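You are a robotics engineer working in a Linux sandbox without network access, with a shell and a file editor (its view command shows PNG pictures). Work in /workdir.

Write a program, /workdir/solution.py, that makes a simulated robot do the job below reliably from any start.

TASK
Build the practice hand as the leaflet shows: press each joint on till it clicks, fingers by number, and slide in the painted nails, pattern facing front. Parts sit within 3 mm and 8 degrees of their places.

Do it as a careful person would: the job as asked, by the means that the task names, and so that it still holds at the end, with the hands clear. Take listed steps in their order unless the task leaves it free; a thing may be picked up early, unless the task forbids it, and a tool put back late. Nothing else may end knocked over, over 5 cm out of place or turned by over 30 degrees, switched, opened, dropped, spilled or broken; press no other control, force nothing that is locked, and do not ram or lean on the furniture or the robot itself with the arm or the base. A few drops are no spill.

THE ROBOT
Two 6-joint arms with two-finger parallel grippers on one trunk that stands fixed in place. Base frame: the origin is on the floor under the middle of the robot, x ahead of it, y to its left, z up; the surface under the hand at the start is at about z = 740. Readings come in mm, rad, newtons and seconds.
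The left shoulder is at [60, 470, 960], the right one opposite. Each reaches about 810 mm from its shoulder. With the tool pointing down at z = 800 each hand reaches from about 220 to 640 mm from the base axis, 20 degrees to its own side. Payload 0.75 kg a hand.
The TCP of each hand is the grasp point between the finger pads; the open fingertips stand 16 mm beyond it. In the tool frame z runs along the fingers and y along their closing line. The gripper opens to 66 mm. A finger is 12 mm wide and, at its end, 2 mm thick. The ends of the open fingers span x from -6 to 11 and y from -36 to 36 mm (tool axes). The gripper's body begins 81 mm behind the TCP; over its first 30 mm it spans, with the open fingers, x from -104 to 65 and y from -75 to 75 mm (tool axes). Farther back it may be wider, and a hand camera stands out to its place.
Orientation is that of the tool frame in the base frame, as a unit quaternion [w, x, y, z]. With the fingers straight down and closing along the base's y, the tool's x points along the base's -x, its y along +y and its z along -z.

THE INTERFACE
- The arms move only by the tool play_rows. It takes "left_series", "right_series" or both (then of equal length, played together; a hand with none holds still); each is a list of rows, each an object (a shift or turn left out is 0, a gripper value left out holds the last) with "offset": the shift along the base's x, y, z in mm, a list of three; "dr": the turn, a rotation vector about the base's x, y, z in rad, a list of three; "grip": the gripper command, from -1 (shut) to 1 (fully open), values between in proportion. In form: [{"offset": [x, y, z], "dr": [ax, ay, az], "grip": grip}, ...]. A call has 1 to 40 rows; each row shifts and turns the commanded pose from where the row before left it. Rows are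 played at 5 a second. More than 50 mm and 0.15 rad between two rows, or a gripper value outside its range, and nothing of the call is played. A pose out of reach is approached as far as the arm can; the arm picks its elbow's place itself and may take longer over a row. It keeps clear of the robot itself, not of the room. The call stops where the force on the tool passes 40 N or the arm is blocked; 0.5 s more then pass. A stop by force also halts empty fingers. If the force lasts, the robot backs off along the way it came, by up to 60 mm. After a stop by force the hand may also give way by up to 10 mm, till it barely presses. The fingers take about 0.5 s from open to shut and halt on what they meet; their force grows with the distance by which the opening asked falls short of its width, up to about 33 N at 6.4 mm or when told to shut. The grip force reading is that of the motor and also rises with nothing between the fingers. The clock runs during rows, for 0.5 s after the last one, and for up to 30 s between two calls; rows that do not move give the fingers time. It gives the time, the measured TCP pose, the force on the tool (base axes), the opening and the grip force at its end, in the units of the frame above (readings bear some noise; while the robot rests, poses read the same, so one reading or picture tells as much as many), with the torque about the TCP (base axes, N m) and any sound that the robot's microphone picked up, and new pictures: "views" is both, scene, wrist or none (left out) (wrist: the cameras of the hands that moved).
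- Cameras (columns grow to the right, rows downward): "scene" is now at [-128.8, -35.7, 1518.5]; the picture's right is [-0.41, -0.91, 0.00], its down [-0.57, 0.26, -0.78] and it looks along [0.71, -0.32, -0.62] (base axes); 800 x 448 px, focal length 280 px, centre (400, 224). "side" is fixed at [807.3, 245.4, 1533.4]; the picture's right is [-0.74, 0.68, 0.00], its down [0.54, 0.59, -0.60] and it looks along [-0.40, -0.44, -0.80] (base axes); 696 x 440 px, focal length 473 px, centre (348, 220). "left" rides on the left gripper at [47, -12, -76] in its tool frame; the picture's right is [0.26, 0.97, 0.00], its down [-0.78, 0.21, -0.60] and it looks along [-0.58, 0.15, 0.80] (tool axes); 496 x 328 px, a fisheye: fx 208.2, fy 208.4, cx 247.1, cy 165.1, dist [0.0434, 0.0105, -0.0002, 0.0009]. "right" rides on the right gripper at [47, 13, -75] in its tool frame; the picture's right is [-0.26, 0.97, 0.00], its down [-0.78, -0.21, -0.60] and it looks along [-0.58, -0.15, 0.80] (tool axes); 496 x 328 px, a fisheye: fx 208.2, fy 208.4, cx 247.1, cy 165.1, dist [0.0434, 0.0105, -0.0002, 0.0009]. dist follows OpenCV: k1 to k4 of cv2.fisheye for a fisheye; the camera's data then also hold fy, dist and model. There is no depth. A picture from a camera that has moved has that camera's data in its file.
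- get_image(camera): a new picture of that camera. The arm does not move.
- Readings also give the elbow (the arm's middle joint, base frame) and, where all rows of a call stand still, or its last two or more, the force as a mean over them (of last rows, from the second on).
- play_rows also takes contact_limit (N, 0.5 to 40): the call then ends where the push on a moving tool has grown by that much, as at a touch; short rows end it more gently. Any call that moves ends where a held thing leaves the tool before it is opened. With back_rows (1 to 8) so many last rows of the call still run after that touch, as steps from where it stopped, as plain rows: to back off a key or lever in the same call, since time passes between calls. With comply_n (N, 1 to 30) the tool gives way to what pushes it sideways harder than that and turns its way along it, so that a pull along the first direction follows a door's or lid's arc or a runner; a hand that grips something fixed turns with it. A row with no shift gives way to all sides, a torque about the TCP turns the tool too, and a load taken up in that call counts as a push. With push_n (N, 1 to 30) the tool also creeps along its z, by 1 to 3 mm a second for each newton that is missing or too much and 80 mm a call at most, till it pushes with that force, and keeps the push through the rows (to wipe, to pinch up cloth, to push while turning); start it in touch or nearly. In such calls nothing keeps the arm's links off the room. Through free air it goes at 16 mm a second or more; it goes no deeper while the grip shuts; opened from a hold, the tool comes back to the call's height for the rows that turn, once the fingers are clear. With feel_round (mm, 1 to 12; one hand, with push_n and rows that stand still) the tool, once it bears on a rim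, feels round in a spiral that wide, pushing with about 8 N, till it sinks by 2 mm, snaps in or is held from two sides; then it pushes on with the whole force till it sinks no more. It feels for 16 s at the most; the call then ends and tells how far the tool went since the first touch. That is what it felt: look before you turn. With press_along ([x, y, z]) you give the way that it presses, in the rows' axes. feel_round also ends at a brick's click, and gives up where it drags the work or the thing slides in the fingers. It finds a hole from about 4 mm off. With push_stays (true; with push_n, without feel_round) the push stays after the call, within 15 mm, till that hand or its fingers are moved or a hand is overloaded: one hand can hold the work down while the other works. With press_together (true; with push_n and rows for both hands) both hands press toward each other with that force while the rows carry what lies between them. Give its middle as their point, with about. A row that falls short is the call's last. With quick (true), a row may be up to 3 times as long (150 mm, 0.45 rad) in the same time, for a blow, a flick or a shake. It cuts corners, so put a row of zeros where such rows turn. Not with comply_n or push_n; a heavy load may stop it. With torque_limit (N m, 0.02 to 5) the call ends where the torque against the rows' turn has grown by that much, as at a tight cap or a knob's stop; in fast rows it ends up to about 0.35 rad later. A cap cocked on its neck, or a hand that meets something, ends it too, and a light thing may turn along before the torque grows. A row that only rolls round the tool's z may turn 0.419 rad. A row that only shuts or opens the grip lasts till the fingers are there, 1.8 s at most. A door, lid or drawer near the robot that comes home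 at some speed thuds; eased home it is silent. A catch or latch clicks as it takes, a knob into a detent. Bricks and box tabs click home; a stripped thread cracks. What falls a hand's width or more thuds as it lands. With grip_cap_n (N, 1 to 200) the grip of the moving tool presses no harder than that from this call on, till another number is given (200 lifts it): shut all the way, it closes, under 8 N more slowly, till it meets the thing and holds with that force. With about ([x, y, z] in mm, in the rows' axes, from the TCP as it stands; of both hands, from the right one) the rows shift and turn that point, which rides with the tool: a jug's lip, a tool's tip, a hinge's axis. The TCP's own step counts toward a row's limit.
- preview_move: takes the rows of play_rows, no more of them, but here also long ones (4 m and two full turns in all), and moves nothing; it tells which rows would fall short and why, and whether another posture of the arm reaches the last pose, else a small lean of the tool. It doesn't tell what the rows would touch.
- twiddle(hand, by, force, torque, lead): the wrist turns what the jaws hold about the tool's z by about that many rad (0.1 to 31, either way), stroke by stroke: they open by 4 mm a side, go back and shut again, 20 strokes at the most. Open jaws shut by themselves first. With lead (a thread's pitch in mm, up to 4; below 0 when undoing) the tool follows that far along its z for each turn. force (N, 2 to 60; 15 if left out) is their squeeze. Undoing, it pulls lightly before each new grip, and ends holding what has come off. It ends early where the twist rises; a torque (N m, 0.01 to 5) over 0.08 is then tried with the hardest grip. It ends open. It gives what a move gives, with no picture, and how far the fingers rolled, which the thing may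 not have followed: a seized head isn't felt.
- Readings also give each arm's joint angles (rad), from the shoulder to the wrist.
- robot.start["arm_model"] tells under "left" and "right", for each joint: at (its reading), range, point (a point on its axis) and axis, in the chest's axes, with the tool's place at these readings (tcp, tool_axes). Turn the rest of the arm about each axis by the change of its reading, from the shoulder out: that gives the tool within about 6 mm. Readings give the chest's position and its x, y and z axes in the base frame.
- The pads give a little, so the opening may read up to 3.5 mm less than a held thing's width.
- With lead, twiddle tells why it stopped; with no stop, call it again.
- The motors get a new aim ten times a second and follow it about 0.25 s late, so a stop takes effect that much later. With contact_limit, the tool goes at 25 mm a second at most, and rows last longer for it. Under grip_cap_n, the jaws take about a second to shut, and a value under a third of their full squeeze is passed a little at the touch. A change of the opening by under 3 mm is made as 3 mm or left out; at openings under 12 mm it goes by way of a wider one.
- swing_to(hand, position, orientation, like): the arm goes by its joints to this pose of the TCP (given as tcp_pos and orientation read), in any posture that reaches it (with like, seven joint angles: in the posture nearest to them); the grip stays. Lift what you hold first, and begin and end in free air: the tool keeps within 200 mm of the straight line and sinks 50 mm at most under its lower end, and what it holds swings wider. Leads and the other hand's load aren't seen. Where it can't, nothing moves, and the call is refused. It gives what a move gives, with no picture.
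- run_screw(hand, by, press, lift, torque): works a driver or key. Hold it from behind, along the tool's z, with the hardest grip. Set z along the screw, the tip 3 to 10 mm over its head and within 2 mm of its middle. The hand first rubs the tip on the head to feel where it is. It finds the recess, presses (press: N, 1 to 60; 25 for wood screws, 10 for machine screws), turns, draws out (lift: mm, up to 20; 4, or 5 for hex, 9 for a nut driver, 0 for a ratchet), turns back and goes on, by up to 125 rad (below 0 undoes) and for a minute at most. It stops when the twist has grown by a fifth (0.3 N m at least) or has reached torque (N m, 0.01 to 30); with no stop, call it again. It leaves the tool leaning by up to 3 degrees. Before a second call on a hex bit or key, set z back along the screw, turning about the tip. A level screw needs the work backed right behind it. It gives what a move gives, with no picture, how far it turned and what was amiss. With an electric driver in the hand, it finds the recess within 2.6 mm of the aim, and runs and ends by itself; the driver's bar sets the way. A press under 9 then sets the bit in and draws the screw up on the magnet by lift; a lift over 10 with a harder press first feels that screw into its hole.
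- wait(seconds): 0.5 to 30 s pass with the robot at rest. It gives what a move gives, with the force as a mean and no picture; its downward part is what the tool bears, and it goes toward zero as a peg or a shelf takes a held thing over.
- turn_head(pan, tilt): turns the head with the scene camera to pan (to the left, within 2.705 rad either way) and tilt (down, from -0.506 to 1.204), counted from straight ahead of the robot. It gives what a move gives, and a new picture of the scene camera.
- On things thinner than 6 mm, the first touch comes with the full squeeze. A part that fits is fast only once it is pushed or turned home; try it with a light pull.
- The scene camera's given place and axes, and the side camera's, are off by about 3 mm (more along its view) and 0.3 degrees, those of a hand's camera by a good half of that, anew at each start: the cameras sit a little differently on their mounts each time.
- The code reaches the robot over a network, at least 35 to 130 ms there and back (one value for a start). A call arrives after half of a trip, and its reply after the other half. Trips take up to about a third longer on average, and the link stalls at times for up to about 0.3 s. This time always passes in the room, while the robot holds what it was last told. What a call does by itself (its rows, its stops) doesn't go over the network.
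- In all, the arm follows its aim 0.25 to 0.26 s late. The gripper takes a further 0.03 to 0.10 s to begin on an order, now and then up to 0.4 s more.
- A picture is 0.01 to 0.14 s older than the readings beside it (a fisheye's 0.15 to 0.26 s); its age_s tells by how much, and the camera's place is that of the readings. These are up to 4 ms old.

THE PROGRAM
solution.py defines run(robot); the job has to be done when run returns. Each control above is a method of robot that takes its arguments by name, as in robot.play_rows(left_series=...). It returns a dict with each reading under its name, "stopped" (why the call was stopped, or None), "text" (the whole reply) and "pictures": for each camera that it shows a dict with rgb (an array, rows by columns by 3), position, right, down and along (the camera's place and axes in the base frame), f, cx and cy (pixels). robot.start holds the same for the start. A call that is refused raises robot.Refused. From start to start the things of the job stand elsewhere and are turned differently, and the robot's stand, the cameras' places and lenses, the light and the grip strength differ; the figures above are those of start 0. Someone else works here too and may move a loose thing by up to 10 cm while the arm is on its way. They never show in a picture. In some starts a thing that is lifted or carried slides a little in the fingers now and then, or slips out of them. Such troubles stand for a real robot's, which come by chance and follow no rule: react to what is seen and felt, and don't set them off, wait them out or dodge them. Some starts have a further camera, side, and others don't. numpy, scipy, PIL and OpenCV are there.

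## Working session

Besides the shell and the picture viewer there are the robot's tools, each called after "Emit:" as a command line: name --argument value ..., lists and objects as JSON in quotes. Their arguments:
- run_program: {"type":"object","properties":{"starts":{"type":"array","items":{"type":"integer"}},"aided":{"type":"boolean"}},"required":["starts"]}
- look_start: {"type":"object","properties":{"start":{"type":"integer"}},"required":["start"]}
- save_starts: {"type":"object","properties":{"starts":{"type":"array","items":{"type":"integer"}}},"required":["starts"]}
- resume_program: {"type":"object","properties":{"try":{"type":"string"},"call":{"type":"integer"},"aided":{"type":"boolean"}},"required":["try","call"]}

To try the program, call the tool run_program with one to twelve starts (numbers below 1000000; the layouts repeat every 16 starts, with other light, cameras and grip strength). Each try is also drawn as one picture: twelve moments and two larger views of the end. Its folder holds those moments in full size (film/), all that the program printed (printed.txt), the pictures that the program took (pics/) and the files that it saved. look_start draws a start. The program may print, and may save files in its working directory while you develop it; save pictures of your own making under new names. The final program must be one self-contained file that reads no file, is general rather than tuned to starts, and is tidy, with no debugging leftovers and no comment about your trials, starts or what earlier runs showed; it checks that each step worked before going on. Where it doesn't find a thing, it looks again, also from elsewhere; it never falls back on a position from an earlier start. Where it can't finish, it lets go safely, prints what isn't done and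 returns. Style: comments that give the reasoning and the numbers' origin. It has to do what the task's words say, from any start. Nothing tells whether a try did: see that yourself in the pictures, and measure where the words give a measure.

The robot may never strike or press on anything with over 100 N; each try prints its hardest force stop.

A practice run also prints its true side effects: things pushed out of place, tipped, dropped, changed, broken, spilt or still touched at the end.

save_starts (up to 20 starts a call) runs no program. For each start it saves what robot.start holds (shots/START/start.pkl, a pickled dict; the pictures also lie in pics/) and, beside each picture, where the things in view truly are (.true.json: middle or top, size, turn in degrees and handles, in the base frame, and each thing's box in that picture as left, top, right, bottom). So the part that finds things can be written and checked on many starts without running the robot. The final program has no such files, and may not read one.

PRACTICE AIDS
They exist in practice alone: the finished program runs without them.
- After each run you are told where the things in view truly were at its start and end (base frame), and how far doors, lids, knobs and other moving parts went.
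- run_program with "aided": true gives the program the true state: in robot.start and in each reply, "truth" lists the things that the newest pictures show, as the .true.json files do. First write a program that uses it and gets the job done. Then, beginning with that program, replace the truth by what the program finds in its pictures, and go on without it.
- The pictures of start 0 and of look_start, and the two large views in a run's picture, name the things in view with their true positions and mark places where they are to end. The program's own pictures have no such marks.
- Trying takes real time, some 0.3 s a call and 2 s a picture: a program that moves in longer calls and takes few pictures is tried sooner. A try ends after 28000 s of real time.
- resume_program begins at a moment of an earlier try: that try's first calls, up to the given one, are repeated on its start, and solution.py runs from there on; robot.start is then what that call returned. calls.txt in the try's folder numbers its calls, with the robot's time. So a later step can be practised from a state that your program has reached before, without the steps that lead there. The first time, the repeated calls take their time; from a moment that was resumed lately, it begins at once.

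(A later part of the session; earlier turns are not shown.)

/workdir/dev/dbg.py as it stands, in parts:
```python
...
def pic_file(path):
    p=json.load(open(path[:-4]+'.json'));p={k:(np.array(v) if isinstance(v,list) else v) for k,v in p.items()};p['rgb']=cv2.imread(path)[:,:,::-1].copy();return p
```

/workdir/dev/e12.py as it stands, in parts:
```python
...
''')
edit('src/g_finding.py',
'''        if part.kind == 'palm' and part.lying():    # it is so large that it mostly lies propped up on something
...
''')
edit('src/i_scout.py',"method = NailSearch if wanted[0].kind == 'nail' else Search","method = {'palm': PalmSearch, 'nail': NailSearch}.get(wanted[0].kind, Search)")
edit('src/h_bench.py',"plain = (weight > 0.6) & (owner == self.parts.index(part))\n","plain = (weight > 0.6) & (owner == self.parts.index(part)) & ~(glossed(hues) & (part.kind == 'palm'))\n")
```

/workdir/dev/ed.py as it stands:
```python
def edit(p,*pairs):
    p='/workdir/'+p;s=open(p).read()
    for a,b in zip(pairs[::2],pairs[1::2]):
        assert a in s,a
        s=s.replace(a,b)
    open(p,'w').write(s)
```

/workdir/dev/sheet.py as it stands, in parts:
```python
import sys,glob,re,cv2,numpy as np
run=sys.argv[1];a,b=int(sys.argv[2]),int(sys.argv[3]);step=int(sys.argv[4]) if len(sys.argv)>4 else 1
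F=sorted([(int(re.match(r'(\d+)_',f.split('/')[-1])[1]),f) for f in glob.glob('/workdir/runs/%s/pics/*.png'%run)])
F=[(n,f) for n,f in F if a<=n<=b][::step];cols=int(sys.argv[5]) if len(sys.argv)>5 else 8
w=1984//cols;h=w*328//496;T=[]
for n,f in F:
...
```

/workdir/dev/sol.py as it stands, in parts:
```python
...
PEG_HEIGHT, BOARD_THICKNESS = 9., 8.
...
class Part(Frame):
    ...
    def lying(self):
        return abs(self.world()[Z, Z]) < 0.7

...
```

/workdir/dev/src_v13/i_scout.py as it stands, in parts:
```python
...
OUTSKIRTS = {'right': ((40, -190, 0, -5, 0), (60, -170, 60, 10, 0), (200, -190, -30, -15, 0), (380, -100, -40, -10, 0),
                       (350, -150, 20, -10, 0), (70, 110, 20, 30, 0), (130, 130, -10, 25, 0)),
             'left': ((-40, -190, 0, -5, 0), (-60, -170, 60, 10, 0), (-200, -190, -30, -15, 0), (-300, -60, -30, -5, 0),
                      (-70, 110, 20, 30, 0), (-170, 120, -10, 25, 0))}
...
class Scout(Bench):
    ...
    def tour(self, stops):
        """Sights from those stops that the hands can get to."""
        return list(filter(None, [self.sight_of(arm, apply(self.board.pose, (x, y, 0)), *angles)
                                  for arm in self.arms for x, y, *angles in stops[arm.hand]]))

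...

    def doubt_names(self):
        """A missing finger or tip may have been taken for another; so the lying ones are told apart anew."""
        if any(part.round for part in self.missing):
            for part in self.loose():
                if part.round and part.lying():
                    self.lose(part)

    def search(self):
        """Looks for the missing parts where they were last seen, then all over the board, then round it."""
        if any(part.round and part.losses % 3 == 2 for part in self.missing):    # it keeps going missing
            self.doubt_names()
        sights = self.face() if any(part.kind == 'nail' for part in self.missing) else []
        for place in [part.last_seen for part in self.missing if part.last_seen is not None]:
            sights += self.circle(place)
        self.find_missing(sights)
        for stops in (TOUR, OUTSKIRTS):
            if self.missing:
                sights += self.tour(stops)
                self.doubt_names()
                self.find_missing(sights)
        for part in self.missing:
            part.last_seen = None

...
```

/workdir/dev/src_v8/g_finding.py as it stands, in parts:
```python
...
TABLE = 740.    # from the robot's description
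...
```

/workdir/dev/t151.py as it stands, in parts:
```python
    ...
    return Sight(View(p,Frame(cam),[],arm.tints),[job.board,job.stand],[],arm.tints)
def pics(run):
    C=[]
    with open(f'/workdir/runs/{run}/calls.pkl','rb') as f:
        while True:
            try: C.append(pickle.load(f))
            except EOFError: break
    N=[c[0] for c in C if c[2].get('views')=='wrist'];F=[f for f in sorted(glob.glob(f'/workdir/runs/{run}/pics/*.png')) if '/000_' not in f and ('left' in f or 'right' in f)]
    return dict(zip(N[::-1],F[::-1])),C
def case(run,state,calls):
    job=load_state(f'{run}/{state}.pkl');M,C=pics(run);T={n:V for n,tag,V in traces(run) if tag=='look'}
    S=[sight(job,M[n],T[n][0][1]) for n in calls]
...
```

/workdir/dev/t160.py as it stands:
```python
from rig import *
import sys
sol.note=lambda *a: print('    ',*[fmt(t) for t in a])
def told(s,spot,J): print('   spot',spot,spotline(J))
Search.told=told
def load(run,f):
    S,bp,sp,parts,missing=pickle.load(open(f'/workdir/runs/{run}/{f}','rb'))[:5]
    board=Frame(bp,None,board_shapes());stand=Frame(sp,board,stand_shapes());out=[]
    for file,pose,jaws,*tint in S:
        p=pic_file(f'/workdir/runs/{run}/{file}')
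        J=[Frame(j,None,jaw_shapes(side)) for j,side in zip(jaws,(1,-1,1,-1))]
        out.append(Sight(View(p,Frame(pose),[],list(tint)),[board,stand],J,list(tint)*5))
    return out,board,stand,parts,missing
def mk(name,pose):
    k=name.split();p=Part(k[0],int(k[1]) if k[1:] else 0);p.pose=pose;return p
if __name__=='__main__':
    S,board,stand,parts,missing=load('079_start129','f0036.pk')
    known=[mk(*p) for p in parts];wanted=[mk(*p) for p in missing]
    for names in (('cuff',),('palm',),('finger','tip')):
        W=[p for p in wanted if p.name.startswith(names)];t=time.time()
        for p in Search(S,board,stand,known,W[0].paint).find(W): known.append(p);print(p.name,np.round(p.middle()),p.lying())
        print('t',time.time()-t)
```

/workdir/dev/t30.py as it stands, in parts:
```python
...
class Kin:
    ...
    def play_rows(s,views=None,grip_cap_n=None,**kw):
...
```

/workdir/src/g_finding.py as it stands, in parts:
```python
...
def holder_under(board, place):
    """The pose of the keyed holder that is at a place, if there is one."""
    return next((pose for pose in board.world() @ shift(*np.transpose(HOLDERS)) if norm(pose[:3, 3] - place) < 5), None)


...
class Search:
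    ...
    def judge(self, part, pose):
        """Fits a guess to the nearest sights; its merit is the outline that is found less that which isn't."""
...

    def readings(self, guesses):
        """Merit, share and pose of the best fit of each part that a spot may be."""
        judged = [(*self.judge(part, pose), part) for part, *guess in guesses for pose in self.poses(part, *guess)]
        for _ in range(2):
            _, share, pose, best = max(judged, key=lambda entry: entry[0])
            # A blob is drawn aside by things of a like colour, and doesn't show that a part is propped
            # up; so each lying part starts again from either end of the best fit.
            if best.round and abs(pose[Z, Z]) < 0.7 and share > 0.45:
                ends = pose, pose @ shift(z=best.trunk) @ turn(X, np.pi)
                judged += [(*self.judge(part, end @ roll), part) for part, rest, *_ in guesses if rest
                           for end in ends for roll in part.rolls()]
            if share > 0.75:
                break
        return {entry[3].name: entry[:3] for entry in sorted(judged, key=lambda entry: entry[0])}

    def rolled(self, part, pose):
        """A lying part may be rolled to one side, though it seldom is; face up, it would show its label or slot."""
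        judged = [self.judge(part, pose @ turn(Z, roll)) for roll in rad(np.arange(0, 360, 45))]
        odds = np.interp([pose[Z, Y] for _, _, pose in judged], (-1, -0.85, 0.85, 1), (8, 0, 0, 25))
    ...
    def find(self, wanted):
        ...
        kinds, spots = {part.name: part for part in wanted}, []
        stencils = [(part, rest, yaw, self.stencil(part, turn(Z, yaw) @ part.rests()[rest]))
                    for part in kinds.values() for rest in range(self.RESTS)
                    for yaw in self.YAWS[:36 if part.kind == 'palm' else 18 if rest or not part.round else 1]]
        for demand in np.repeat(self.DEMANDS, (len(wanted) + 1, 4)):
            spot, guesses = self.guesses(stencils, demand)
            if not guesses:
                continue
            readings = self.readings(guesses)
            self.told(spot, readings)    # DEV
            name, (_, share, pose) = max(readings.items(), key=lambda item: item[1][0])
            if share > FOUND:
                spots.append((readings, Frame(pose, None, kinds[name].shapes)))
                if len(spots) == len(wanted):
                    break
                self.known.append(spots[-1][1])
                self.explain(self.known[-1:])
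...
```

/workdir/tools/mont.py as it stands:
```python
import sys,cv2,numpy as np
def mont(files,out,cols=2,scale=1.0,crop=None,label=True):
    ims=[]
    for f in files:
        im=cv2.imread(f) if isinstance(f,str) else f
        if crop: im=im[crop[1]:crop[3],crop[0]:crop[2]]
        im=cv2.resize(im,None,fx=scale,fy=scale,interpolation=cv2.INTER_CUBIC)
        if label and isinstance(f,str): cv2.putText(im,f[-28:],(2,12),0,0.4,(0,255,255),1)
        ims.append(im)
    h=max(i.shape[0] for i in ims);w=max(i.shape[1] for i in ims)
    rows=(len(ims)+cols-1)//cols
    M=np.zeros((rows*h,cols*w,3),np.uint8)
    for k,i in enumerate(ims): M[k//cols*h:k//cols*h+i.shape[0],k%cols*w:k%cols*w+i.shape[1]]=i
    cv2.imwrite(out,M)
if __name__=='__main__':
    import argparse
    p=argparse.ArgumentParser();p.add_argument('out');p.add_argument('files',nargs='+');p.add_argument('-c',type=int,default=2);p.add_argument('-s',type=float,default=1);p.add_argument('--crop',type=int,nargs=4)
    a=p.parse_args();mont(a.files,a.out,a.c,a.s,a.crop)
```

View /workdir/v/b.png

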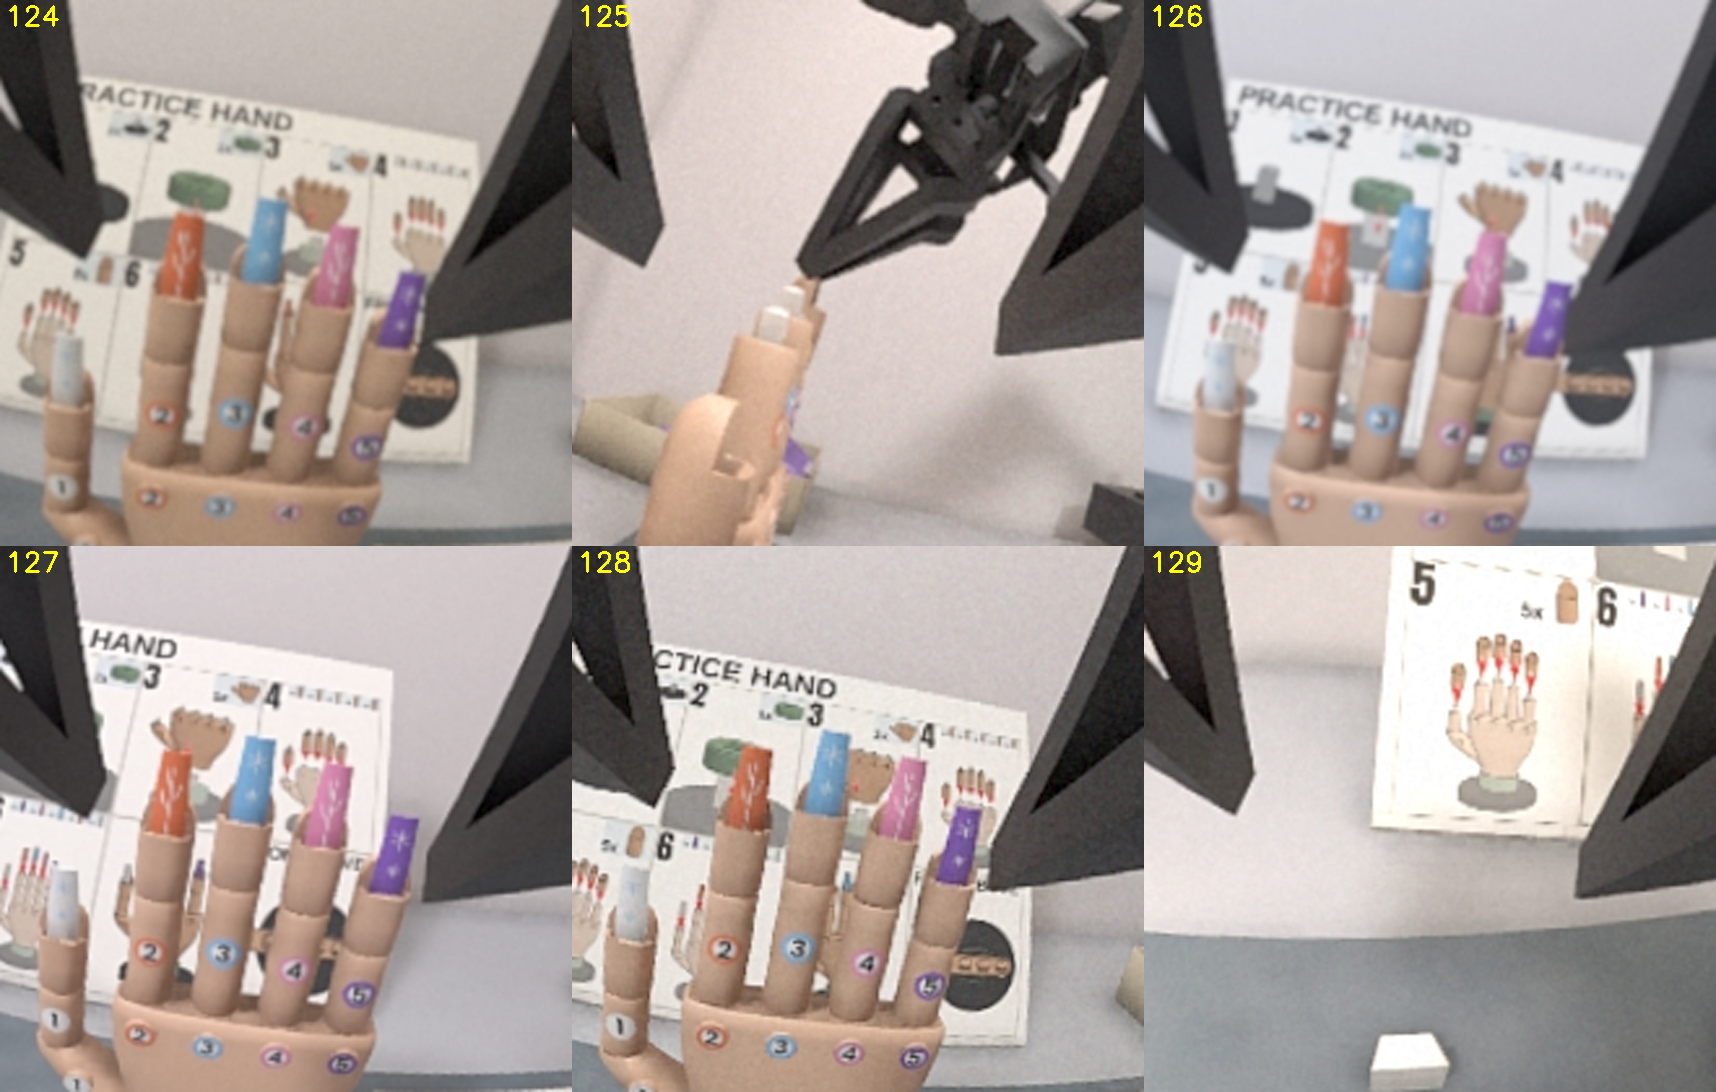

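```bash
cd /workdir && python - <<'E'
s=open('dev/t160.py').read()
s=s.replace("def load(run,f):","""def pics(run):
    C=[]
    with open(f'/workdir/runs/{run}/calls.pkl','rb') as f:
        while True:
            try: C.append(pickle.load(f))
            except EOFError: break
    N=[c[0] for c in C if c[2].get('views')=='wrist'];F=[f for f in sorted(glob.glob(f'/workdir/runs/{run}/pics/*.png')) if '/000_' not in f and ('left' in f or 'right' in f)]
    return dict(zip(N[::-1],F[::-1]))
def load(run,f):
    M=pics(run)""").replace("pic_file(f'/workdir/runs/{run}/{file}')","pic_file(M[int(file[5:].split('_')[0])])")
s=s.replace("from rig import *","import sys,glob\nif sys.argv[-1]=='old': sys.path.insert(0,'/tmp/old')\nimport sol\nfrom rig import *\nprint(sol.__file__)")
open('dev/t160.py','w').write(s)
E
mkdir -p /tmp/old && cat dev/src_v13/*.py > /tmp/old/sol.py; cat dev/build.py; head -12 dev/dbg.py; cd dev; (timeout 100 python t160.py old > /tmp/old.txt 2>&1 &) ; timeout 100 python t160.py > /tmp/new.txt 2>&1; sleep 1; cat /tmp/old.txt; echo =====; cat /tmp/new.txt
```

```text
import glob,sys
def source(): return ''.join(open(f).read() for f in sorted(glob.glob('/workdir/src/[a-z]_*.py')))
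if __name__=='__main__':
    open('/workdir/dev/sol.py','w').write(source())
import sys,pickle,time,json,os,glob
sys.path.insert(0,'/workdir/dev');sys.path.insert(0,'/workdir/tools')
from sol import *
import sol
from mont import mont
np.set_printoptions(precision=2,suppress=True,linewidth=220)
class Spy:
    def __init__(s,robot): s._r=robot;s.start=robot.start;s.Refused=robot.Refused;s.n=0;s.log=[];s.truth=None;s.t=0
    def __getattr__(s,k):
        if k.startswith('__'): raise AttributeError(k)
        def f(**kw):
            t=time.time();r=getattr(s._r,k)(**kw);s.n+=1;s.t+=time.time()-t
/tmp/old/sol.py
   spot [490.  88.] cuff 721 0.91
cuff [489.  87. 759.] False
t 3.178302764892578
   spot [590. 128.] palm 1159 0.79
palm [590. 128. 790.] False
t 4.096699476242065
   spot [ 478. -154.] tip -34 0.55, finger 5 -69 0.46, finger 1 -176 0.37
   spot [ 490. -404.] tip 115 0.82, finger 1 95 0.66, finger 5 44 0.60
   spot [ 478. -314.] finger 3 303 0.87, finger 4 112 0.69, finger 2 -109 0.43, finger 5 -118 0.39
   spot [ 508. -274.] tip 195 0.94, finger 1 59 0.61, finger 5 57 0.59
   spot [ 478. -194.] finger 4 364 0.89, finger 3 91 0.66, finger 2 31 0.69, finger 5 -48 0.46
   spot [ 478. -234.] finger 5 316 0.93, finger 1 181 0.69, tip -123 0.54
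   spot [ 522. -162.] tip 167 0.80, finger 5 53 0.56, finger 1 49 0.55
   spot [ 782. -202.] tip -113 0.18, finger 5 -116 0.24, finger 1 -117 0.22, finger 4 -143 0.18
   spot [ 562. -166.] tip 182 0.94, finger 1 37 0.57, finger 5 29 0.55
tip [ 490. -404.  749.] True
finger 3 [ 477. -314.  774.] False
tip [ 508. -273.  757.] True
finger 4 [ 477. -194.  772.] False
finger 5 [ 477. -234.  766.] False
tip [ 520. -156.  757.] True
tip [ 565. -159.  757.] True
t 30.82724952697754
=====
/workdir/dev/sol.py
   spot [490.  88.] cuff 721 0.91
cuff [489.  87. 759.] False
t 3.0467166900634766
   spot [590. 128.] palm 1159 0.79
palm [590. 128. 790.] False
t 4.151108026504517
   spot [ 478. -154.] finger 2 167 0.78, finger 4 -8 0.56, finger 3 -23 0.54, tip -34 0.55
   spot [ 490. -404.] tip 115 0.82, finger 1 95 0.66, finger 5 44 0.60
   spot [ 478. -314.] finger 3 303 0.87, finger 4 112 0.69, finger 2 -109 0.43, finger 5 -118 0.39
   spot [ 508. -274.] tip 195 0.94, finger 1 59 0.61, finger 5 57 0.59
   spot [ 478. -194.] finger 4 358 0.90, finger 3 95 0.66, finger 2 26 0.68, finger 5 -51 0.46
   spot [ 478. -234.] finger 5 316 0.93, finger 1 181 0.69, finger 4 -50 0.44, finger 2 -76 0.47
   spot [ 522. -162.] tip 161 0.87, finger 5 65 0.58, finger 1 49 0.56
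   spot [ 782. -202.] tip -113 0.18, finger 5 -116 0.24, finger 1 -117 0.22, finger 4 -143 0.18
   spot [ 562. -166.] tip 182 0.94, finger 1 37 0.57, finger 5 29 0.55
finger 2 [ 477. -154.  770.] False
tip [ 490. -404.  749.] True
finger 3 [ 477. -314.  774.] False
tip [ 508. -273.  757.] True
finger 4 [ 477. -194.  772.] False
finger 5 [ 477. -234.  766.] False
tip [ 520. -156.  757.] True
tip [ 565. -159.  757.] True
t 31.43774652481079
```

```bash
cd /workdir && R=runs/077_start125; wc -l $R/calls.txt; ls $R/pics/*.png | sed 's/.*\///;s/.png//' | sort -n | awk -F_ '$1>560 && $1<660' | tr '\n' ' '; echo; ls $R/pics/*.png | sed 's/.*\///;s/.png//' | sort -n | tail -1; ls $R/pics/*.png | sed 's/.*\///;s/.png//' | sort -n | awk -F_ '$1>0 && $1<=629' | wc -l; awk '{d=$2-p; p=$2; if ($1>400 && $1<560) printf "%d:%.1f ", $1, d}' $R/calls.txt; echo; ls -la --time-style=full-iso $R | head; sed -n 95,290p src/d_arm.py
```

```text
1355 runs/077_start125/calls.txt
561_right 570_right 572_right 581_left 588_left 590_left 593_right 594_left 596_right 597_left 613_right 614_left 629_right 632_right 642_right 644_right 651_right 658_right 
1419_right
130
401:5.3 402:0.8 403:0.8 404:2.3 405:0.8 406:0.9 407:1.8 408:1.5 409:1.4 410:1.5 411:1.6 412:1.4 413:0.8 414:0.8 415:1.8 416:1.6 417:1.5 418:1.6 419:1.6 420:1.3 421:1.4 422:1.4 423:1.9 424:1.6 425:1.6 426:2.1 427:1.6 428:1.9 429:0.8 430:7.8 431:5.2 432:0.7 433:2.6 434:1.6 435:1.7 436:1.6 437:1.6 438:1.9 439:0.8 440:4.1 441:0.8 442:1.6 443:1.6 444:1.7 445:1.6 446:2.0 447:4.2 448:6.2 449:0.7 450:2.8 451:1.5 452:1.3 453:1.8 454:2.4 455:1.7 456:1.6 457:1.4 458:1.5 459:2.0 460:0.8 461:6.2 462:0.8 463:2.1 464:1.9 465:1.6 466:1.6 467:1.7 468:5.3 469:5.4 470:0.7 471:2.8 472:1.6 473:1.5 474:1.6 475:1.6 476:1.9 477:0.8 478:3.4 479:0.8 480:1.9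 481:4.8 482:0.7 483:0.9 484:2.3 485:0.8 486:0.8 487:1.8 488:1.3 489:1.4 490:1.6 491:1.5 492:1.6 493:1.4 494:1.3 495:1.4 496:0.8 497:0.8 498:2.3 499:1.8 500:6.8 501:3.2 502:0.8 503:1.8 504:2.0 505:1.6 506:1.5 507:2.0 508:7.7 509:4.6 510:0.8 511:2.9 512:1.7 513:1.8 514:1.6 515:1.4 516:1.3 517:1.6 518:1.8 519:0.7 520:6.4 521:0.8 522:1.8 523:1.6 524:1.4 525:1.5 526:2.0 527:5.6 528:6.2 529:0.7 530:2.8 531:1.6 532:1.5 533:1.6 534:1.8 535:1.7 536:0.8 537:4.2 538:0.8 539:2.0 540:4.8 541:0.8 542:0.8 543:2.2 544:0.7 545:0.9 546:1.8 547:1.8 548:1.3 549:1.6 550:1.4 551:1.3 552:1.6 553:1.8 554:1.3 555:1.6 556:1.3 557:1.6 558:1.4 559:1.4 
total 1300
drwxr-xr-x   4 agent agent    4096 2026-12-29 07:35:08.226713661 +0000 .
drwxr-xr-x 148 agent agent    4096 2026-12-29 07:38:00.470720926 +0000 ..
-rw-r--r--   1 agent agent   30873 1970-01-01 00:00:00.000000000 +0000 calls.txt
drwxr-xr-x   2 agent agent    4096 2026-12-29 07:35:08.134713657 +0000 film
-rw-r--r--   1 agent agent 1103583 1970-01-01 00:00:00.000000000 +0000 film.png
drwxr-xr-x   2 agent agent   20480 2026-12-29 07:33:56.691502453 +0000 pics
-rw-r--r--   1 agent agent     647 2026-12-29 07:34:09.619690080 +0000 printed.txt
-rw-r--r--   1 agent agent  150045 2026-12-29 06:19:50.734529009 +0000 solution.py
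        weight = np.linalg.cholesky(np.linalg.inv(np.linalg.inv(information) + floor)).T
        # Only the newest picture of each posture is kept, so that no posture outweighs the others.
        self.sightings = [s for s in self.sightings if norm(s[0] - self.q) > 0.15][-60:]
        self.sightings.append((self.q, self.read, inv(seen @ inv(self.camera.pose)), self.camera.pose, weight))
        q, read, back, mount, weights = map(np.array, zip(*self.sightings))

        def misses(errors):
            off = back @ self.modelled(q, read, errors) @ self.mount @ twist(errors[15:]) @ inv(mount)
            return np.einsum('nij,nj->ni', weights, untwist(off))

        for _ in range(3 if len(q) < 10 else 1):
            miss = misses(self.errors)
            slopes = np.stack([(misses(self.errors + 0.01 * e) - miss) / 0.01 for e in np.diag(TOLERANCES)], -1)
            trust = 1 / (1 + (miss ** 2).sum(1) / 30 * (len(q) > 4))    # a good picture's six squares add up to 6
            normal = np.einsum('nia,n,nib->ab', slopes, trust, slopes) + np.eye(len(TOLERANCES))
            pull = np.einsum('nia,n,ni->a', slopes, trust, miss) + self.errors / TOLERANCES
            self.errors = self.errors - TOLERANCES * np.linalg.solve(normal, pull)
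        self.camera.pose = self.mount @ twist(self.errors[15:])
        self.tool.pose = seen @ inv(self.camera.pose)
        self.believe()

    def believe(self):
        """Keeps the tool's pose as pictures have just shown it for the moves near here."""
        self.correction = self.tool.pose @ inv(self.modelled(self.q, self.read, self.errors))

    # Motion

    def at(self, point):
        return apply(self.tool.pose, point)

    def band(self, q):
        reach = norm((forward(self.hand, q)[:3, 3] - shoulder(self.hand))[:2])
        return self.bands * [1, reach / 500, 1, 1, 1, 1]

    def play(self, steps, opening=None, **options):
        """Plays rows of shift and turn, and listens for a click."""
        if self.aim is not None:
            self.aim = inverse(self.hand, functools.reduce(stepped, steps, forward(self.hand, self.aim)))
        rows = [{'offset': np.round(s[:3], 3).tolist(), 'dr': np.round(s[3:], 5).tolist()} for s in steps]
        if opening is not None:    # the jaws get 0.4 s before the arm moves
            rows = [{'grip': float(np.clip(2 * opening / OPEN - 1, -1, 1))}, {'offset': [0, 0, 0]}] + rows
        for first in range(0, len(rows), 40):
            reply = self.robot.play_rows(**{self.hand + '_series': rows[first:first + 40]}, **options)
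            self.take(reply)
            self.clicked |= any(line.startswith('heard') and ('snap' in line or 'click' in line)
                                for line in reply['text'].split('\n'))
            if reply['stopped'] or 'out of reach' in reply['text']:
                self.slack, self.aim = np.zeros(6), None
                raise Stopped('the %s hand was stopped: %s' % (self.hand, reply['stopped'] or 'out of reach'))

    def follow(self, path, pace=1., **options):
        """Goes along straight lines in joint space through the given joint angles.

        Wherever a joint turns back, its aim first crosses the dead band.
        """
        if not len(path):
            return
        aims, now, self.aim = [self.q + self.slack * self.band(self.q)], self.q, None
        for q in path:
            band = self.band(q)
            slack = np.clip(self.slack + 6 * (q - now) / band, -0.5, 0.5)
            aims += [aims[-1] + (slack - self.slack) * band + 0.02 * (q - now), q + slack * band]
            now, self.slack = q, slack
        fine = np.concatenate([np.linspace(a, b, 30)[:-1] for a, b in zip(aims, aims[1:])] + [aims[-1:]])
        poses = forward(self.hand, fine)
        # A row may be 50 mm and 0.15 rad long; the joints, too, are kept to small steps.
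        cost = np.max([norm(np.diff(poses[:, :3, 3], axis=0), axis=1) / 44,
                       norm(untwist(poses[1:] @ inv(poses[:-1]))[:, 3:], axis=1) / 0.13,
                       np.abs(np.diff(fine, axis=0)).max(1) / 0.16], 0) / pace
        run = np.r_[0, np.cumsum(cost + 1e-9)]
        # The first and last rows are half as long, to start and stop softly.
        count = int(run[-1]) + 2
        at = np.r_[0, (np.arange(count - 1) + 0.5) / (count - 1), 1] * run[-1]
        poses = forward(self.hand, np.stack([np.interp(at, run, column) for column in fine.T], 1))
        # The farther the arm reaches, the lower it hangs: 0.038 mm a mm, measured.
        poses[:, Z, 3] += 0.038 * norm((poses[:, :3, 3] - shoulder(self.hand))[:, :2], axis=1)
        if np.abs(now - self.q).max() > 0.4:
            self.correction = np.eye(4)    # it only holds near the posture of its picture
        self.play([step_between(a, b) for a, b in zip(poses, poses[1:])] + STILL, **options)

    def line_to(self, pose):
        """Joint angles along a straight line from the tool to a true pose."""
        step = step_between(self.tool.pose, pose)
        count = int(max(norm(step[:3]) / 15, norm(step[3:]) / 0.1)) + 1
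        path = self.joints_for(np.array([stepped(self.tool.pose, step * k / count) for k in range(count + 1)]))
        return path[1:] - path[0] + self.q

    def glide(self, pose, pace=0.4, **options):
        """A short, straight move at under half the pace."""
        self.follow(self.line_to(pose), pace, **options)

    def command_for(self, by, point):
        """The shift to ask for so that a point of the tool shifts by so much, and each joint's share of it.

        The aim isn't turned for this: turns come out some 5 mrad off, shifts don't.
        """
        slopes, band = jacobian(self.hand, self.q, point), self.band(self.q)
        joints_per_mm = np.linalg.inv(slopes)[:, :3]
        step = np.array(by, float)
        for _ in range(400):
            asked = joints_per_mm @ step
            lost = np.clip(asked, (-0.5 - self.slack) * band, (0.5 - self.slack) * band)
            miss = by - slopes[:3] @ (asked - lost)
            step += 0.3 * unit(miss) * max(0, norm(miss) - 0.45)    # less isn't worth turning a joint back for
        return step, asked - lost, lost / band

    def nudge(self, by, point=(0, 0, 0)):
        """Shifts a point of the tool, allowing for the joints' dead bands; returns what adapt learns from."""
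        step, turned, taken_up = self.command_for(by, point)
        before, count = self.q, int(norm(step) / 6) + 1
        self.slack = self.slack + taken_up
        self.play([np.r_[step / count, 0, 0, 0]] * count + STILL)
        return turned, self.q - before, taken_up

    def adapt(self, meant, turned, taken_up):
        """Learns from how far the three large joints turned in a nudge through free air."""
        way = np.sign(meant) * [1, 1, 1, 0, 0, 0]
        # One that hasn't stirred is still short of its band's end; one that turned back shows the band's width.
        stuck = (np.abs(turned) < 0.0005) & (np.abs(meant) > 0.0007)
        self.slack = self.slack - 0.15 * way * stuck
        wider = (0.4 * (meant - turned) * way + 0.12 * self.bands * np.abs(way) * stuck) * (np.abs(taken_up) > 0.8)
        self.bands = np.clip(self.bands + wider, 0.7 * BAND, 1.6 * BAND)

    def lower(self, point, place, within, shares=(0.3, 0.35, 0.45, 0.55, 1)):
        """Brings a point of the tool down to a true place, mending its sideways miss on the way, unless it is held up.

        Joint 2 has the widest dead band, and going down in steps never turns it back.
        """
        for attempt in range(2):
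            if attempt:
                self.nudge(place - self.at(point) + 11 * UP, point)
            for share in shares:
                miss = place - self.at(point)
                if share == 1 and miss[Z] > -0.5 and norm(miss[:2]) < within:
                    break
                down = min(share * miss[Z], -0.8)
                turns = self.nudge([miss[X], miss[Y], down], point)
                lag = (self.at(point) - place + miss)[Z] - down
                if lag > 4 and self.force[Z] > 6:    # more than the joints' friction accounts for
                    note('LAG', lag, self.force)    # DEV
                    return self.play([np.r_[lag * UP, 0, 0, 0]] + STILL)
                self.adapt(*turns)
            if norm((place - self.at(point))[:2]) < 1.5 * within:
                break

    def brace(self):
        """From here on the tool may be held up by something, so its aim is kept track of."""
        self.aim, self.anchor = self.q + self.slack * self.band(self.q), self.read

    def bear(self, point, force):
        """Presses a point of the tool with a force on what it touches.

        The joints are springs of about 2 mm a newton in all, so the aim lies far beyond the tool. Each
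        gets the lag that its share of the force takes; a plain shift would press askew by 35 degrees.
        """
        if self.aim is None:
            self.brace()
        slopes = jacobian(self.hand, self.q, point)
        self.slack = np.clip(600 * np.linalg.solve(slopes, np.r_[unit(force), 0, 0, 0]), -0.5, 0.5)
        # The tool stays where the work has pushed it, but not turned: a part is a hinge between the pads.
        rest = self.q + np.linalg.solve(slopes, np.r_[0, 0, 0, step_between(self.read, self.anchor)[3:]])
        aim = rest + self.slack * self.band(self.q) + force @ slopes[:3] / STIFFNESS
        poses = forward(self.hand, np.linspace(self.aim, aim, int(np.abs(aim - self.aim).max() / 0.012) + 2))
        self.play([step_between(a, b) for a, b in zip(poses, poses[1:])] + STILL)

    def ease(self, point):
        """Stops pressing."""
        self.bear(point, np.zeros(3))
        self.aim = None

    def touch_down(self, point):
        """Lowers a point of the tool till it lags 2 mm behind its aim, then lets it rest there with 1 N.

        So light a touch is lost in the friction of the force readings, but it shows in the pose.
        """
        self.brace()
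        owed = 0
        for _ in range(12):
            was = self.at(point)[Z]
            self.nudge(-1.5 * UP, point)
            owed = max(0, owed + 1.5 - (was - self.at(point)[Z]))
            if owed > 2:
                break
        self.bear(point, -UP)

    def grip(self, opening, squeeze=None):
        """The squeeze (N) lasts till another is given."""
        if squeeze in (None, self.squeeze):
            return self.play(STILL[:2], opening)
        self.squeeze = squeeze
        self.play(STILL * 2, opening, grip_cap_n=squeeze)

    def picture(self):
        """A picture at rest: the fisheye's are up to 0.26 s old, so the arm first stands still for a row."""
        self.play(STILL[:1], views='wrist')
        return self.reply['pictures'][self.hand]
```

```bash
cd /workdir && R=runs/077_start125; awk '{d=$2-p; p=$2; if ($1>538 && $1<590) printf "%d:%.1f ", $1, d}' $R/calls.txt; echo; python - <<'E'
import json,cv2,numpy as np
R='/workdir/runs/077_start125/pics/'
T=[]
for n in ('596_right','597_left','613_right','614_left','629_right','632_right'):
    j=json.load(open(R+n+'.json'));print(n,j['position'])
    im=cv2.resize(cv2.imread(R+n+'.png'),None,fx=1.3,fy=1.3);cv2.putText(im,n,(2,14),0,.5,(0,255,255),1);T.append(im)
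cv2.imwrite('/workdir/v/a.png',np.vstack([np.hstack(T[:3]),np.hstack(T[3:])]))
E
sed -n 1,94p src/d_arm.py | grep -n -E "def |STILL|self\.(tool|read|q|errors) ?="
```

```text
539:2.0 540:4.8 541:0.8 542:0.8 543:2.2 544:0.7 545:0.9 546:1.8 547:1.8 548:1.3 549:1.6 550:1.4 551:1.3 552:1.6 553:1.8 554:1.3 555:1.6 556:1.3 557:1.6 558:1.4 559:1.4 560:0.7 561:0.9 562:1.6 563:1.4 564:1.3 565:1.4 566:1.4 567:1.6 568:1.3 569:1.4 570:1.4 571:1.3 572:2.0 573:2.0 574:1.5 575:2.0 576:0.8 577:7.7 578:5.0 579:0.8 580:3.5 581:2.4 582:1.5 583:1.6 584:1.6 585:1.6 586:1.5 587:2.0 588:0.8 589:5.4 
596_right [309.6, -0.6, 881.6]
597_left [528.7, 105.6, 949.6]
613_right [309.6, 0.5, 880.9]
614_left [525.4, 105.6, 912.0]
629_right [309.5, 0.6, 880.4]
632_right [650.7, -280.3, 827.4]
12:STILL = [np.zeros(6)] * 3    # after three such rows the arm is within 0.2 mm of its rest
30:    def __init__(self, robot, hand):
36:        self.errors = np.zeros(len(TOLERANCES))
39:        self.tool = Frame(np.eye(4))
49:    def take(self, reply):
52:        self.read = shift(*reply[self.hand + '_tcp_pos'])
54:        self.q = np.delete(reply[self.hand + '_joint angles'], 2)
64:    def joint_errors(self, q, errors):
72:    def base_error(self, errors):
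76:    def modelled(self, q, read, errors):
81:    def pose_at(self, q):
85:    def joints_for(self, pose, *longest):
90:    def learn(self, information):
```

View /workdir/v/a.png

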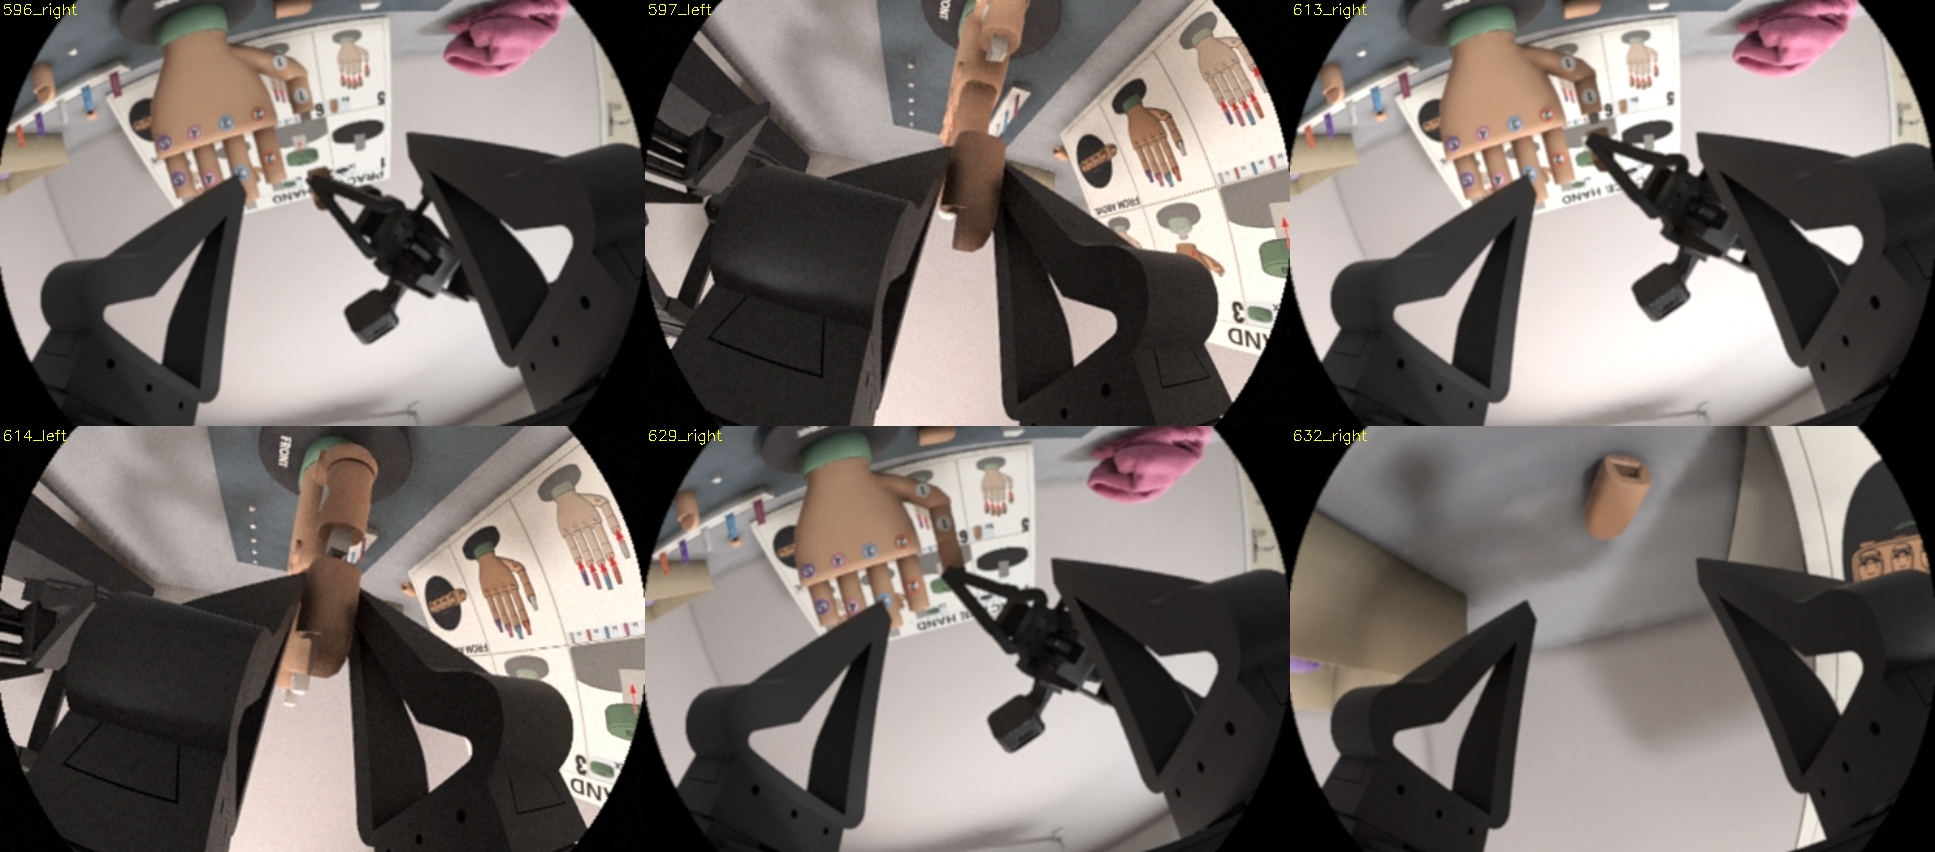

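```bash
cd /workdir && cp dev/src_v13/g_finding.py src/g_finding.py && python - <<'E'
import sys; sys.path.insert(0,'dev')
from ed import edit
edit('src/g_finding.py',
"    def readings(self, guesses):\n","    def readings(self, spot, guesses, parts):\n",
"""            if share > 0.75:
                break
        return {entry""","""            if share > 0.75:
                break
        # A label or a neighbour may hide so much paint that the right part isn't guessed; on a holder all are tried.
        holder = holder_under(self.board, np.r_[spot, TABLE + BOARD_THICKNESS])
        if share <= 0.75 and holder is not None:
            judged += [(*self.judge(part, holder), part) for part in parts if part.round]
        return {entry""",
"self.readings(guesses)","self.readings(spot, guesses, kinds.values())")
edit('src/i_scout.py',
'''    def doubt_names(self):
        """A missing finger or tip may have been taken for another; so the lying ones are told apart anew."""
''','''    def doubt_names(self, standing=False):
        """A missing finger or tip may have been taken for another; so the lying ones, or all, are told apart anew."""
''',
"if part.round and part.lying():\n                    self.lose","if part.round and (standing or part.lying()):\n                    self.lose",
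"""                sights += self.tour(stops)
                self.doubt_names()
""","""                sights += self.tour(stops)
                self.doubt_names(standing=stops is OUTSKIRTS)
""")
E
python dev/build.py; (cd dev; timeout 200 python t160.py > /tmp/new.txt 2>&1 &)
cat > solution.py <<'E'
import sys; sys.path.insert(0,'/workdir/dev')
from rig import *
def run(robot):
    z0=robot.start['left_tcp_pos'][2]
    def step(dz,**o):
        r=robot.play_rows(left_series=[{'offset':[0,0,dz]}]+[{'offset':[0,0,0]}]*3,**o)
        heard=[l for l in r['text'].split('\n') if l.startswith('heard')]
        print(dz,np.round(np.array(r['left_tcp_pos'])-[0,0,z0],1),r['left_wrist_force'],r['left_gripper_width'],heard,r['stopped'])
        return bool(heard) or r['stopped']
    for k in range(16):
        if step(-2): break
    robot.get_image(camera='right')
    for k in range(22):
        step(3)
        if k in(7,14,21): robot.get_image(camera='right')
E
```

```text
(no output)
```

Emit:
resume_program --try "077_start125" --call 561

```text
start 125: the program ran to its end; ended at 1160 s after 35 calls; force stops 0; side effects: ph tip is still touched; picture: runs/080_start125/film.png
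truly, at the start (base frame, mm): wrist cuff middle [485.0, 53.0, 759.0], turned 8.0 degrees; painted nail middle [605.0, -238.0, 769.0], turned -90.0 degrees; painted nail middle [605.0, -318.0, 769.0], turned -90.0 degrees; painted nail middle [605.0, -198.0, 769.0], turned -90.0 degrees; painted nail middle [605.0, -158.0, 769.0], turned -90.0 degrees; painted nail middle [605.0, -278.0, 769.0], turned -90.0 degrees; practice palm middle [588.0, 138.0, 795.0], turned -90.0 degrees; practice thumb middle [375.0, -262.0, 748.0], turned -107.0 degrees; practice fingertip middle [583.0, 43.0, 757.0], turned 178.0 degrees; practice finger middle [475.0, -158.0, 774.0], turned -90.0 degrees; practice fingertip middle [538.0, -198.0, 766.0], turned -90.0 degrees; practice finger middle [475.0, -318.0, 779.0], turned -90.0 degrees; practice fingertip middle [578.0, -193.0, 757.0], turned -6.0 degrees; practice finger middle [475.0, -198.0, 776.0], turned -90.0 degrees; practice fingertip middle [737.0, -288.0, 749.0], turned 59.0 degrees; practice finger middle [475.0, -238.0, 770.0], turned -90.0 degrees
truly, at the end (base frame, mm): wrist cuff middle [537.0, -40.0, 781.0], turned -80.0 degrees; painted nail middle [604.0, -239.0, 769.0], turned -90.0 degrees; painted nail middle [604.0, -319.0, 769.0], turned -90.0 degrees; painted nail middle [604.0, -199.0, 769.0], turned -90.0 degrees; painted nail middle [604.0, -159.0, 769.0], turned -90.0 degrees; painted nail middle [604.0, -279.0, 769.0], turned -90.0 degrees; practice palm middle [536.0, -31.0, 841.0], turned -81.0 degrees; practice thumb middle [527.0, 23.0, 871.0], turned -79.0 degrees; practice fingertip middle [583.0, 43.0, 757.0], turned 178.0 degrees; practice finger middle [534.0, -16.0, 908.0], turned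 -79.0 degrees; practice fingertip middle [537.0, -199.0, 766.0], turned -90.0 degrees; practice finger middle [538.0, -41.0, 909.0], turned -81.0 degrees; practice fingertip middle [396.0, 26.0, 758.0], turned -89.0 degrees; practice finger middle [542.0, -66.0, 904.0], turned -81.0 degrees; practice fingertip middle [737.0, -288.0, 749.0], turned 59.0 degrees; practice finger middle [546.0, -90.0, 895.0], turned -82.0 degrees
-2 [537.4  19.2  -0.1] [1.9, 1.7, 5.2] 16.5 [] None
-2 [537.5  19.3  -1. ] [3.2, 0.9, 7.5] 16.5 [] None
-2 [537.3  19.3  -1.6] [2.5, 0.9, 8.9] 16.5 [] None
-2 [537.5  19.   -2.2] [1.9, 1.8, 9.7] 16.5 [] None
-2 [537.6  18.9  -2.3] [-0.5, 3.3, 9.4] 16.5 [] None
-2 [537.7  18.8  -2.4] [-0.2, 4.5, 11.8] 16.5 [] None
-2 [537.6  19.   -3.1] [0.5, 3.6, 12.8] 16.5 [] None
-2 [537.7  18.8  -4.3] [-1.8, 3.7, 11.0] 16.5 [] None
-2 [537.7  18.8  -5.7] [-1.3, 4.3, 11.6] 16.5 ['heard: snap'] None
3 [537.6  18.8  -5.8] [-1.6, 3.1, 9.8] 16.5 [] None
3 [537.5  18.9  -5.8] [-5.7, 5.0, 5.7] 16.5 [] None
3 [537.4  19.   -5.7] [-5.1, 3.5, 4.3] 16.5 [] None
3 [537.3  19.   -5.7] [-3.3, 2.7, 2.9] 16.5 [] None
3 [537.2  19.2  -5.5] [-2.4, 2.1, 1.4] 16.5 [] None
3 [536.9  19.3  -5.5] [-2.2, 1.4, 0.1] 16.5 [] None
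3 [536.4  19.8  -5.5] [-0.4, 1.7, -1.2] 16.5 [] None
3 [536.1  20.   -5.5] [2.6, -0.5, -0.7] 16.5 [] None
3 [535.5  20.3  -5.5] [4.2, -2.4, -3.3] 16.5 [] None
3 [533.7  21.1  -5.4] [-3.8, 3.0, -4.3] 16.5 [] None
3 [532.7  21.4  -5.3] [-2.1, 2.8, -5.2] 16.5 [] None
3 [530.7  19.7  -3.2] [-7.3, 5.6, -5.7] 16.5 [] None
3 [529.5  18.2  -1.9] [-4.8, 2.5, -6.3] 16.5 [] None
3 [529.2  18.3  -2. ] [-1.3, 0.5, -7.1] 16.5 [] None
3 [528.   18.4  -1.8] [-5.2, 2.9, -8.5] 16.5 [] None
3 [525.1  14.5   2.2] [-7.7, 3.3, -9.3] 16.5 [] None
3 [524.6  14.8   2.1] [-4.5, 1.3, -9.8] 16.5 [] None
3 [524.1  15.    2.2] [-1.4, -1.9, -9.5] 16.5 [] None
3 [523.6  15.3   4.1] [-3.3, 0.2, -11.4] 16.5 [] None
3 [523.4  15.2   4.8] [-1.4, -1.6, -12.0] 16.5 [] None
3 [523.3  15.2   6.9] [-3.7, 0.7, -10.6] 16.5 [] None
3 [523.   15.6   7.4] [-2.9, 0.5, -10.9] 16.5 [] None
```

```bash
cd /workdir && cp dev/final_4.py solution.py; cat /tmp/new.txt; ls -d runs/08*
```

```text
/workdir/dev/sol.py
   spot [490.  88.] cuff 721 0.91
cuff [489.  87. 759.] False
t 1.4137091636657715
   spot [590. 128.] palm 1159 0.79
palm [590. 128. 790.] False
t 2.0994391441345215
   spot [ 478. -154.] finger 2 167 0.78, finger 4 -8 0.56, finger 3 -23 0.54, tip -34 0.55
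   spot [ 490. -404.] tip 115 0.82, finger 1 95 0.66, finger 5 44 0.60
   spot [ 478. -314.] finger 3 303 0.87, finger 4 112 0.69, finger 2 -109 0.43, finger 5 -118 0.39
   spot [ 508. -274.] tip 195 0.94, finger 1 59 0.61, finger 5 57 0.59
   spot [ 478. -194.] finger 4 358 0.90, finger 3 95 0.66, finger 2 26 0.68, finger 5 -51 0.46
   spot [ 478. -234.] finger 5 316 0.93, finger 1 181 0.69, tip -123 0.54
   spot [ 522. -162.] tip 161 0.87, finger 5 65 0.58, finger 1 49 0.56
   spot [ 782. -202.] tip -113 0.18, finger 5 -116 0.24, finger 1 -117 0.22, finger 4 -143 0.18
   spot [ 562. -166.] tip 182 0.94, finger 1 37 0.57, finger 5 29 0.55
finger 2 [ 477. -154.  770.] False
tip [ 490. -404.  749.] True
finger 3 [ 477. -314.  774.] False
tip [ 508. -273.  757.] True
finger 4 [ 477. -194.  772.] False
finger 5 [ 477. -234.  766.] False
tip [ 520. -156.  757.] True
tip [ 565. -159.  757.] True
t 24.770633697509766
runs/080_start125
```

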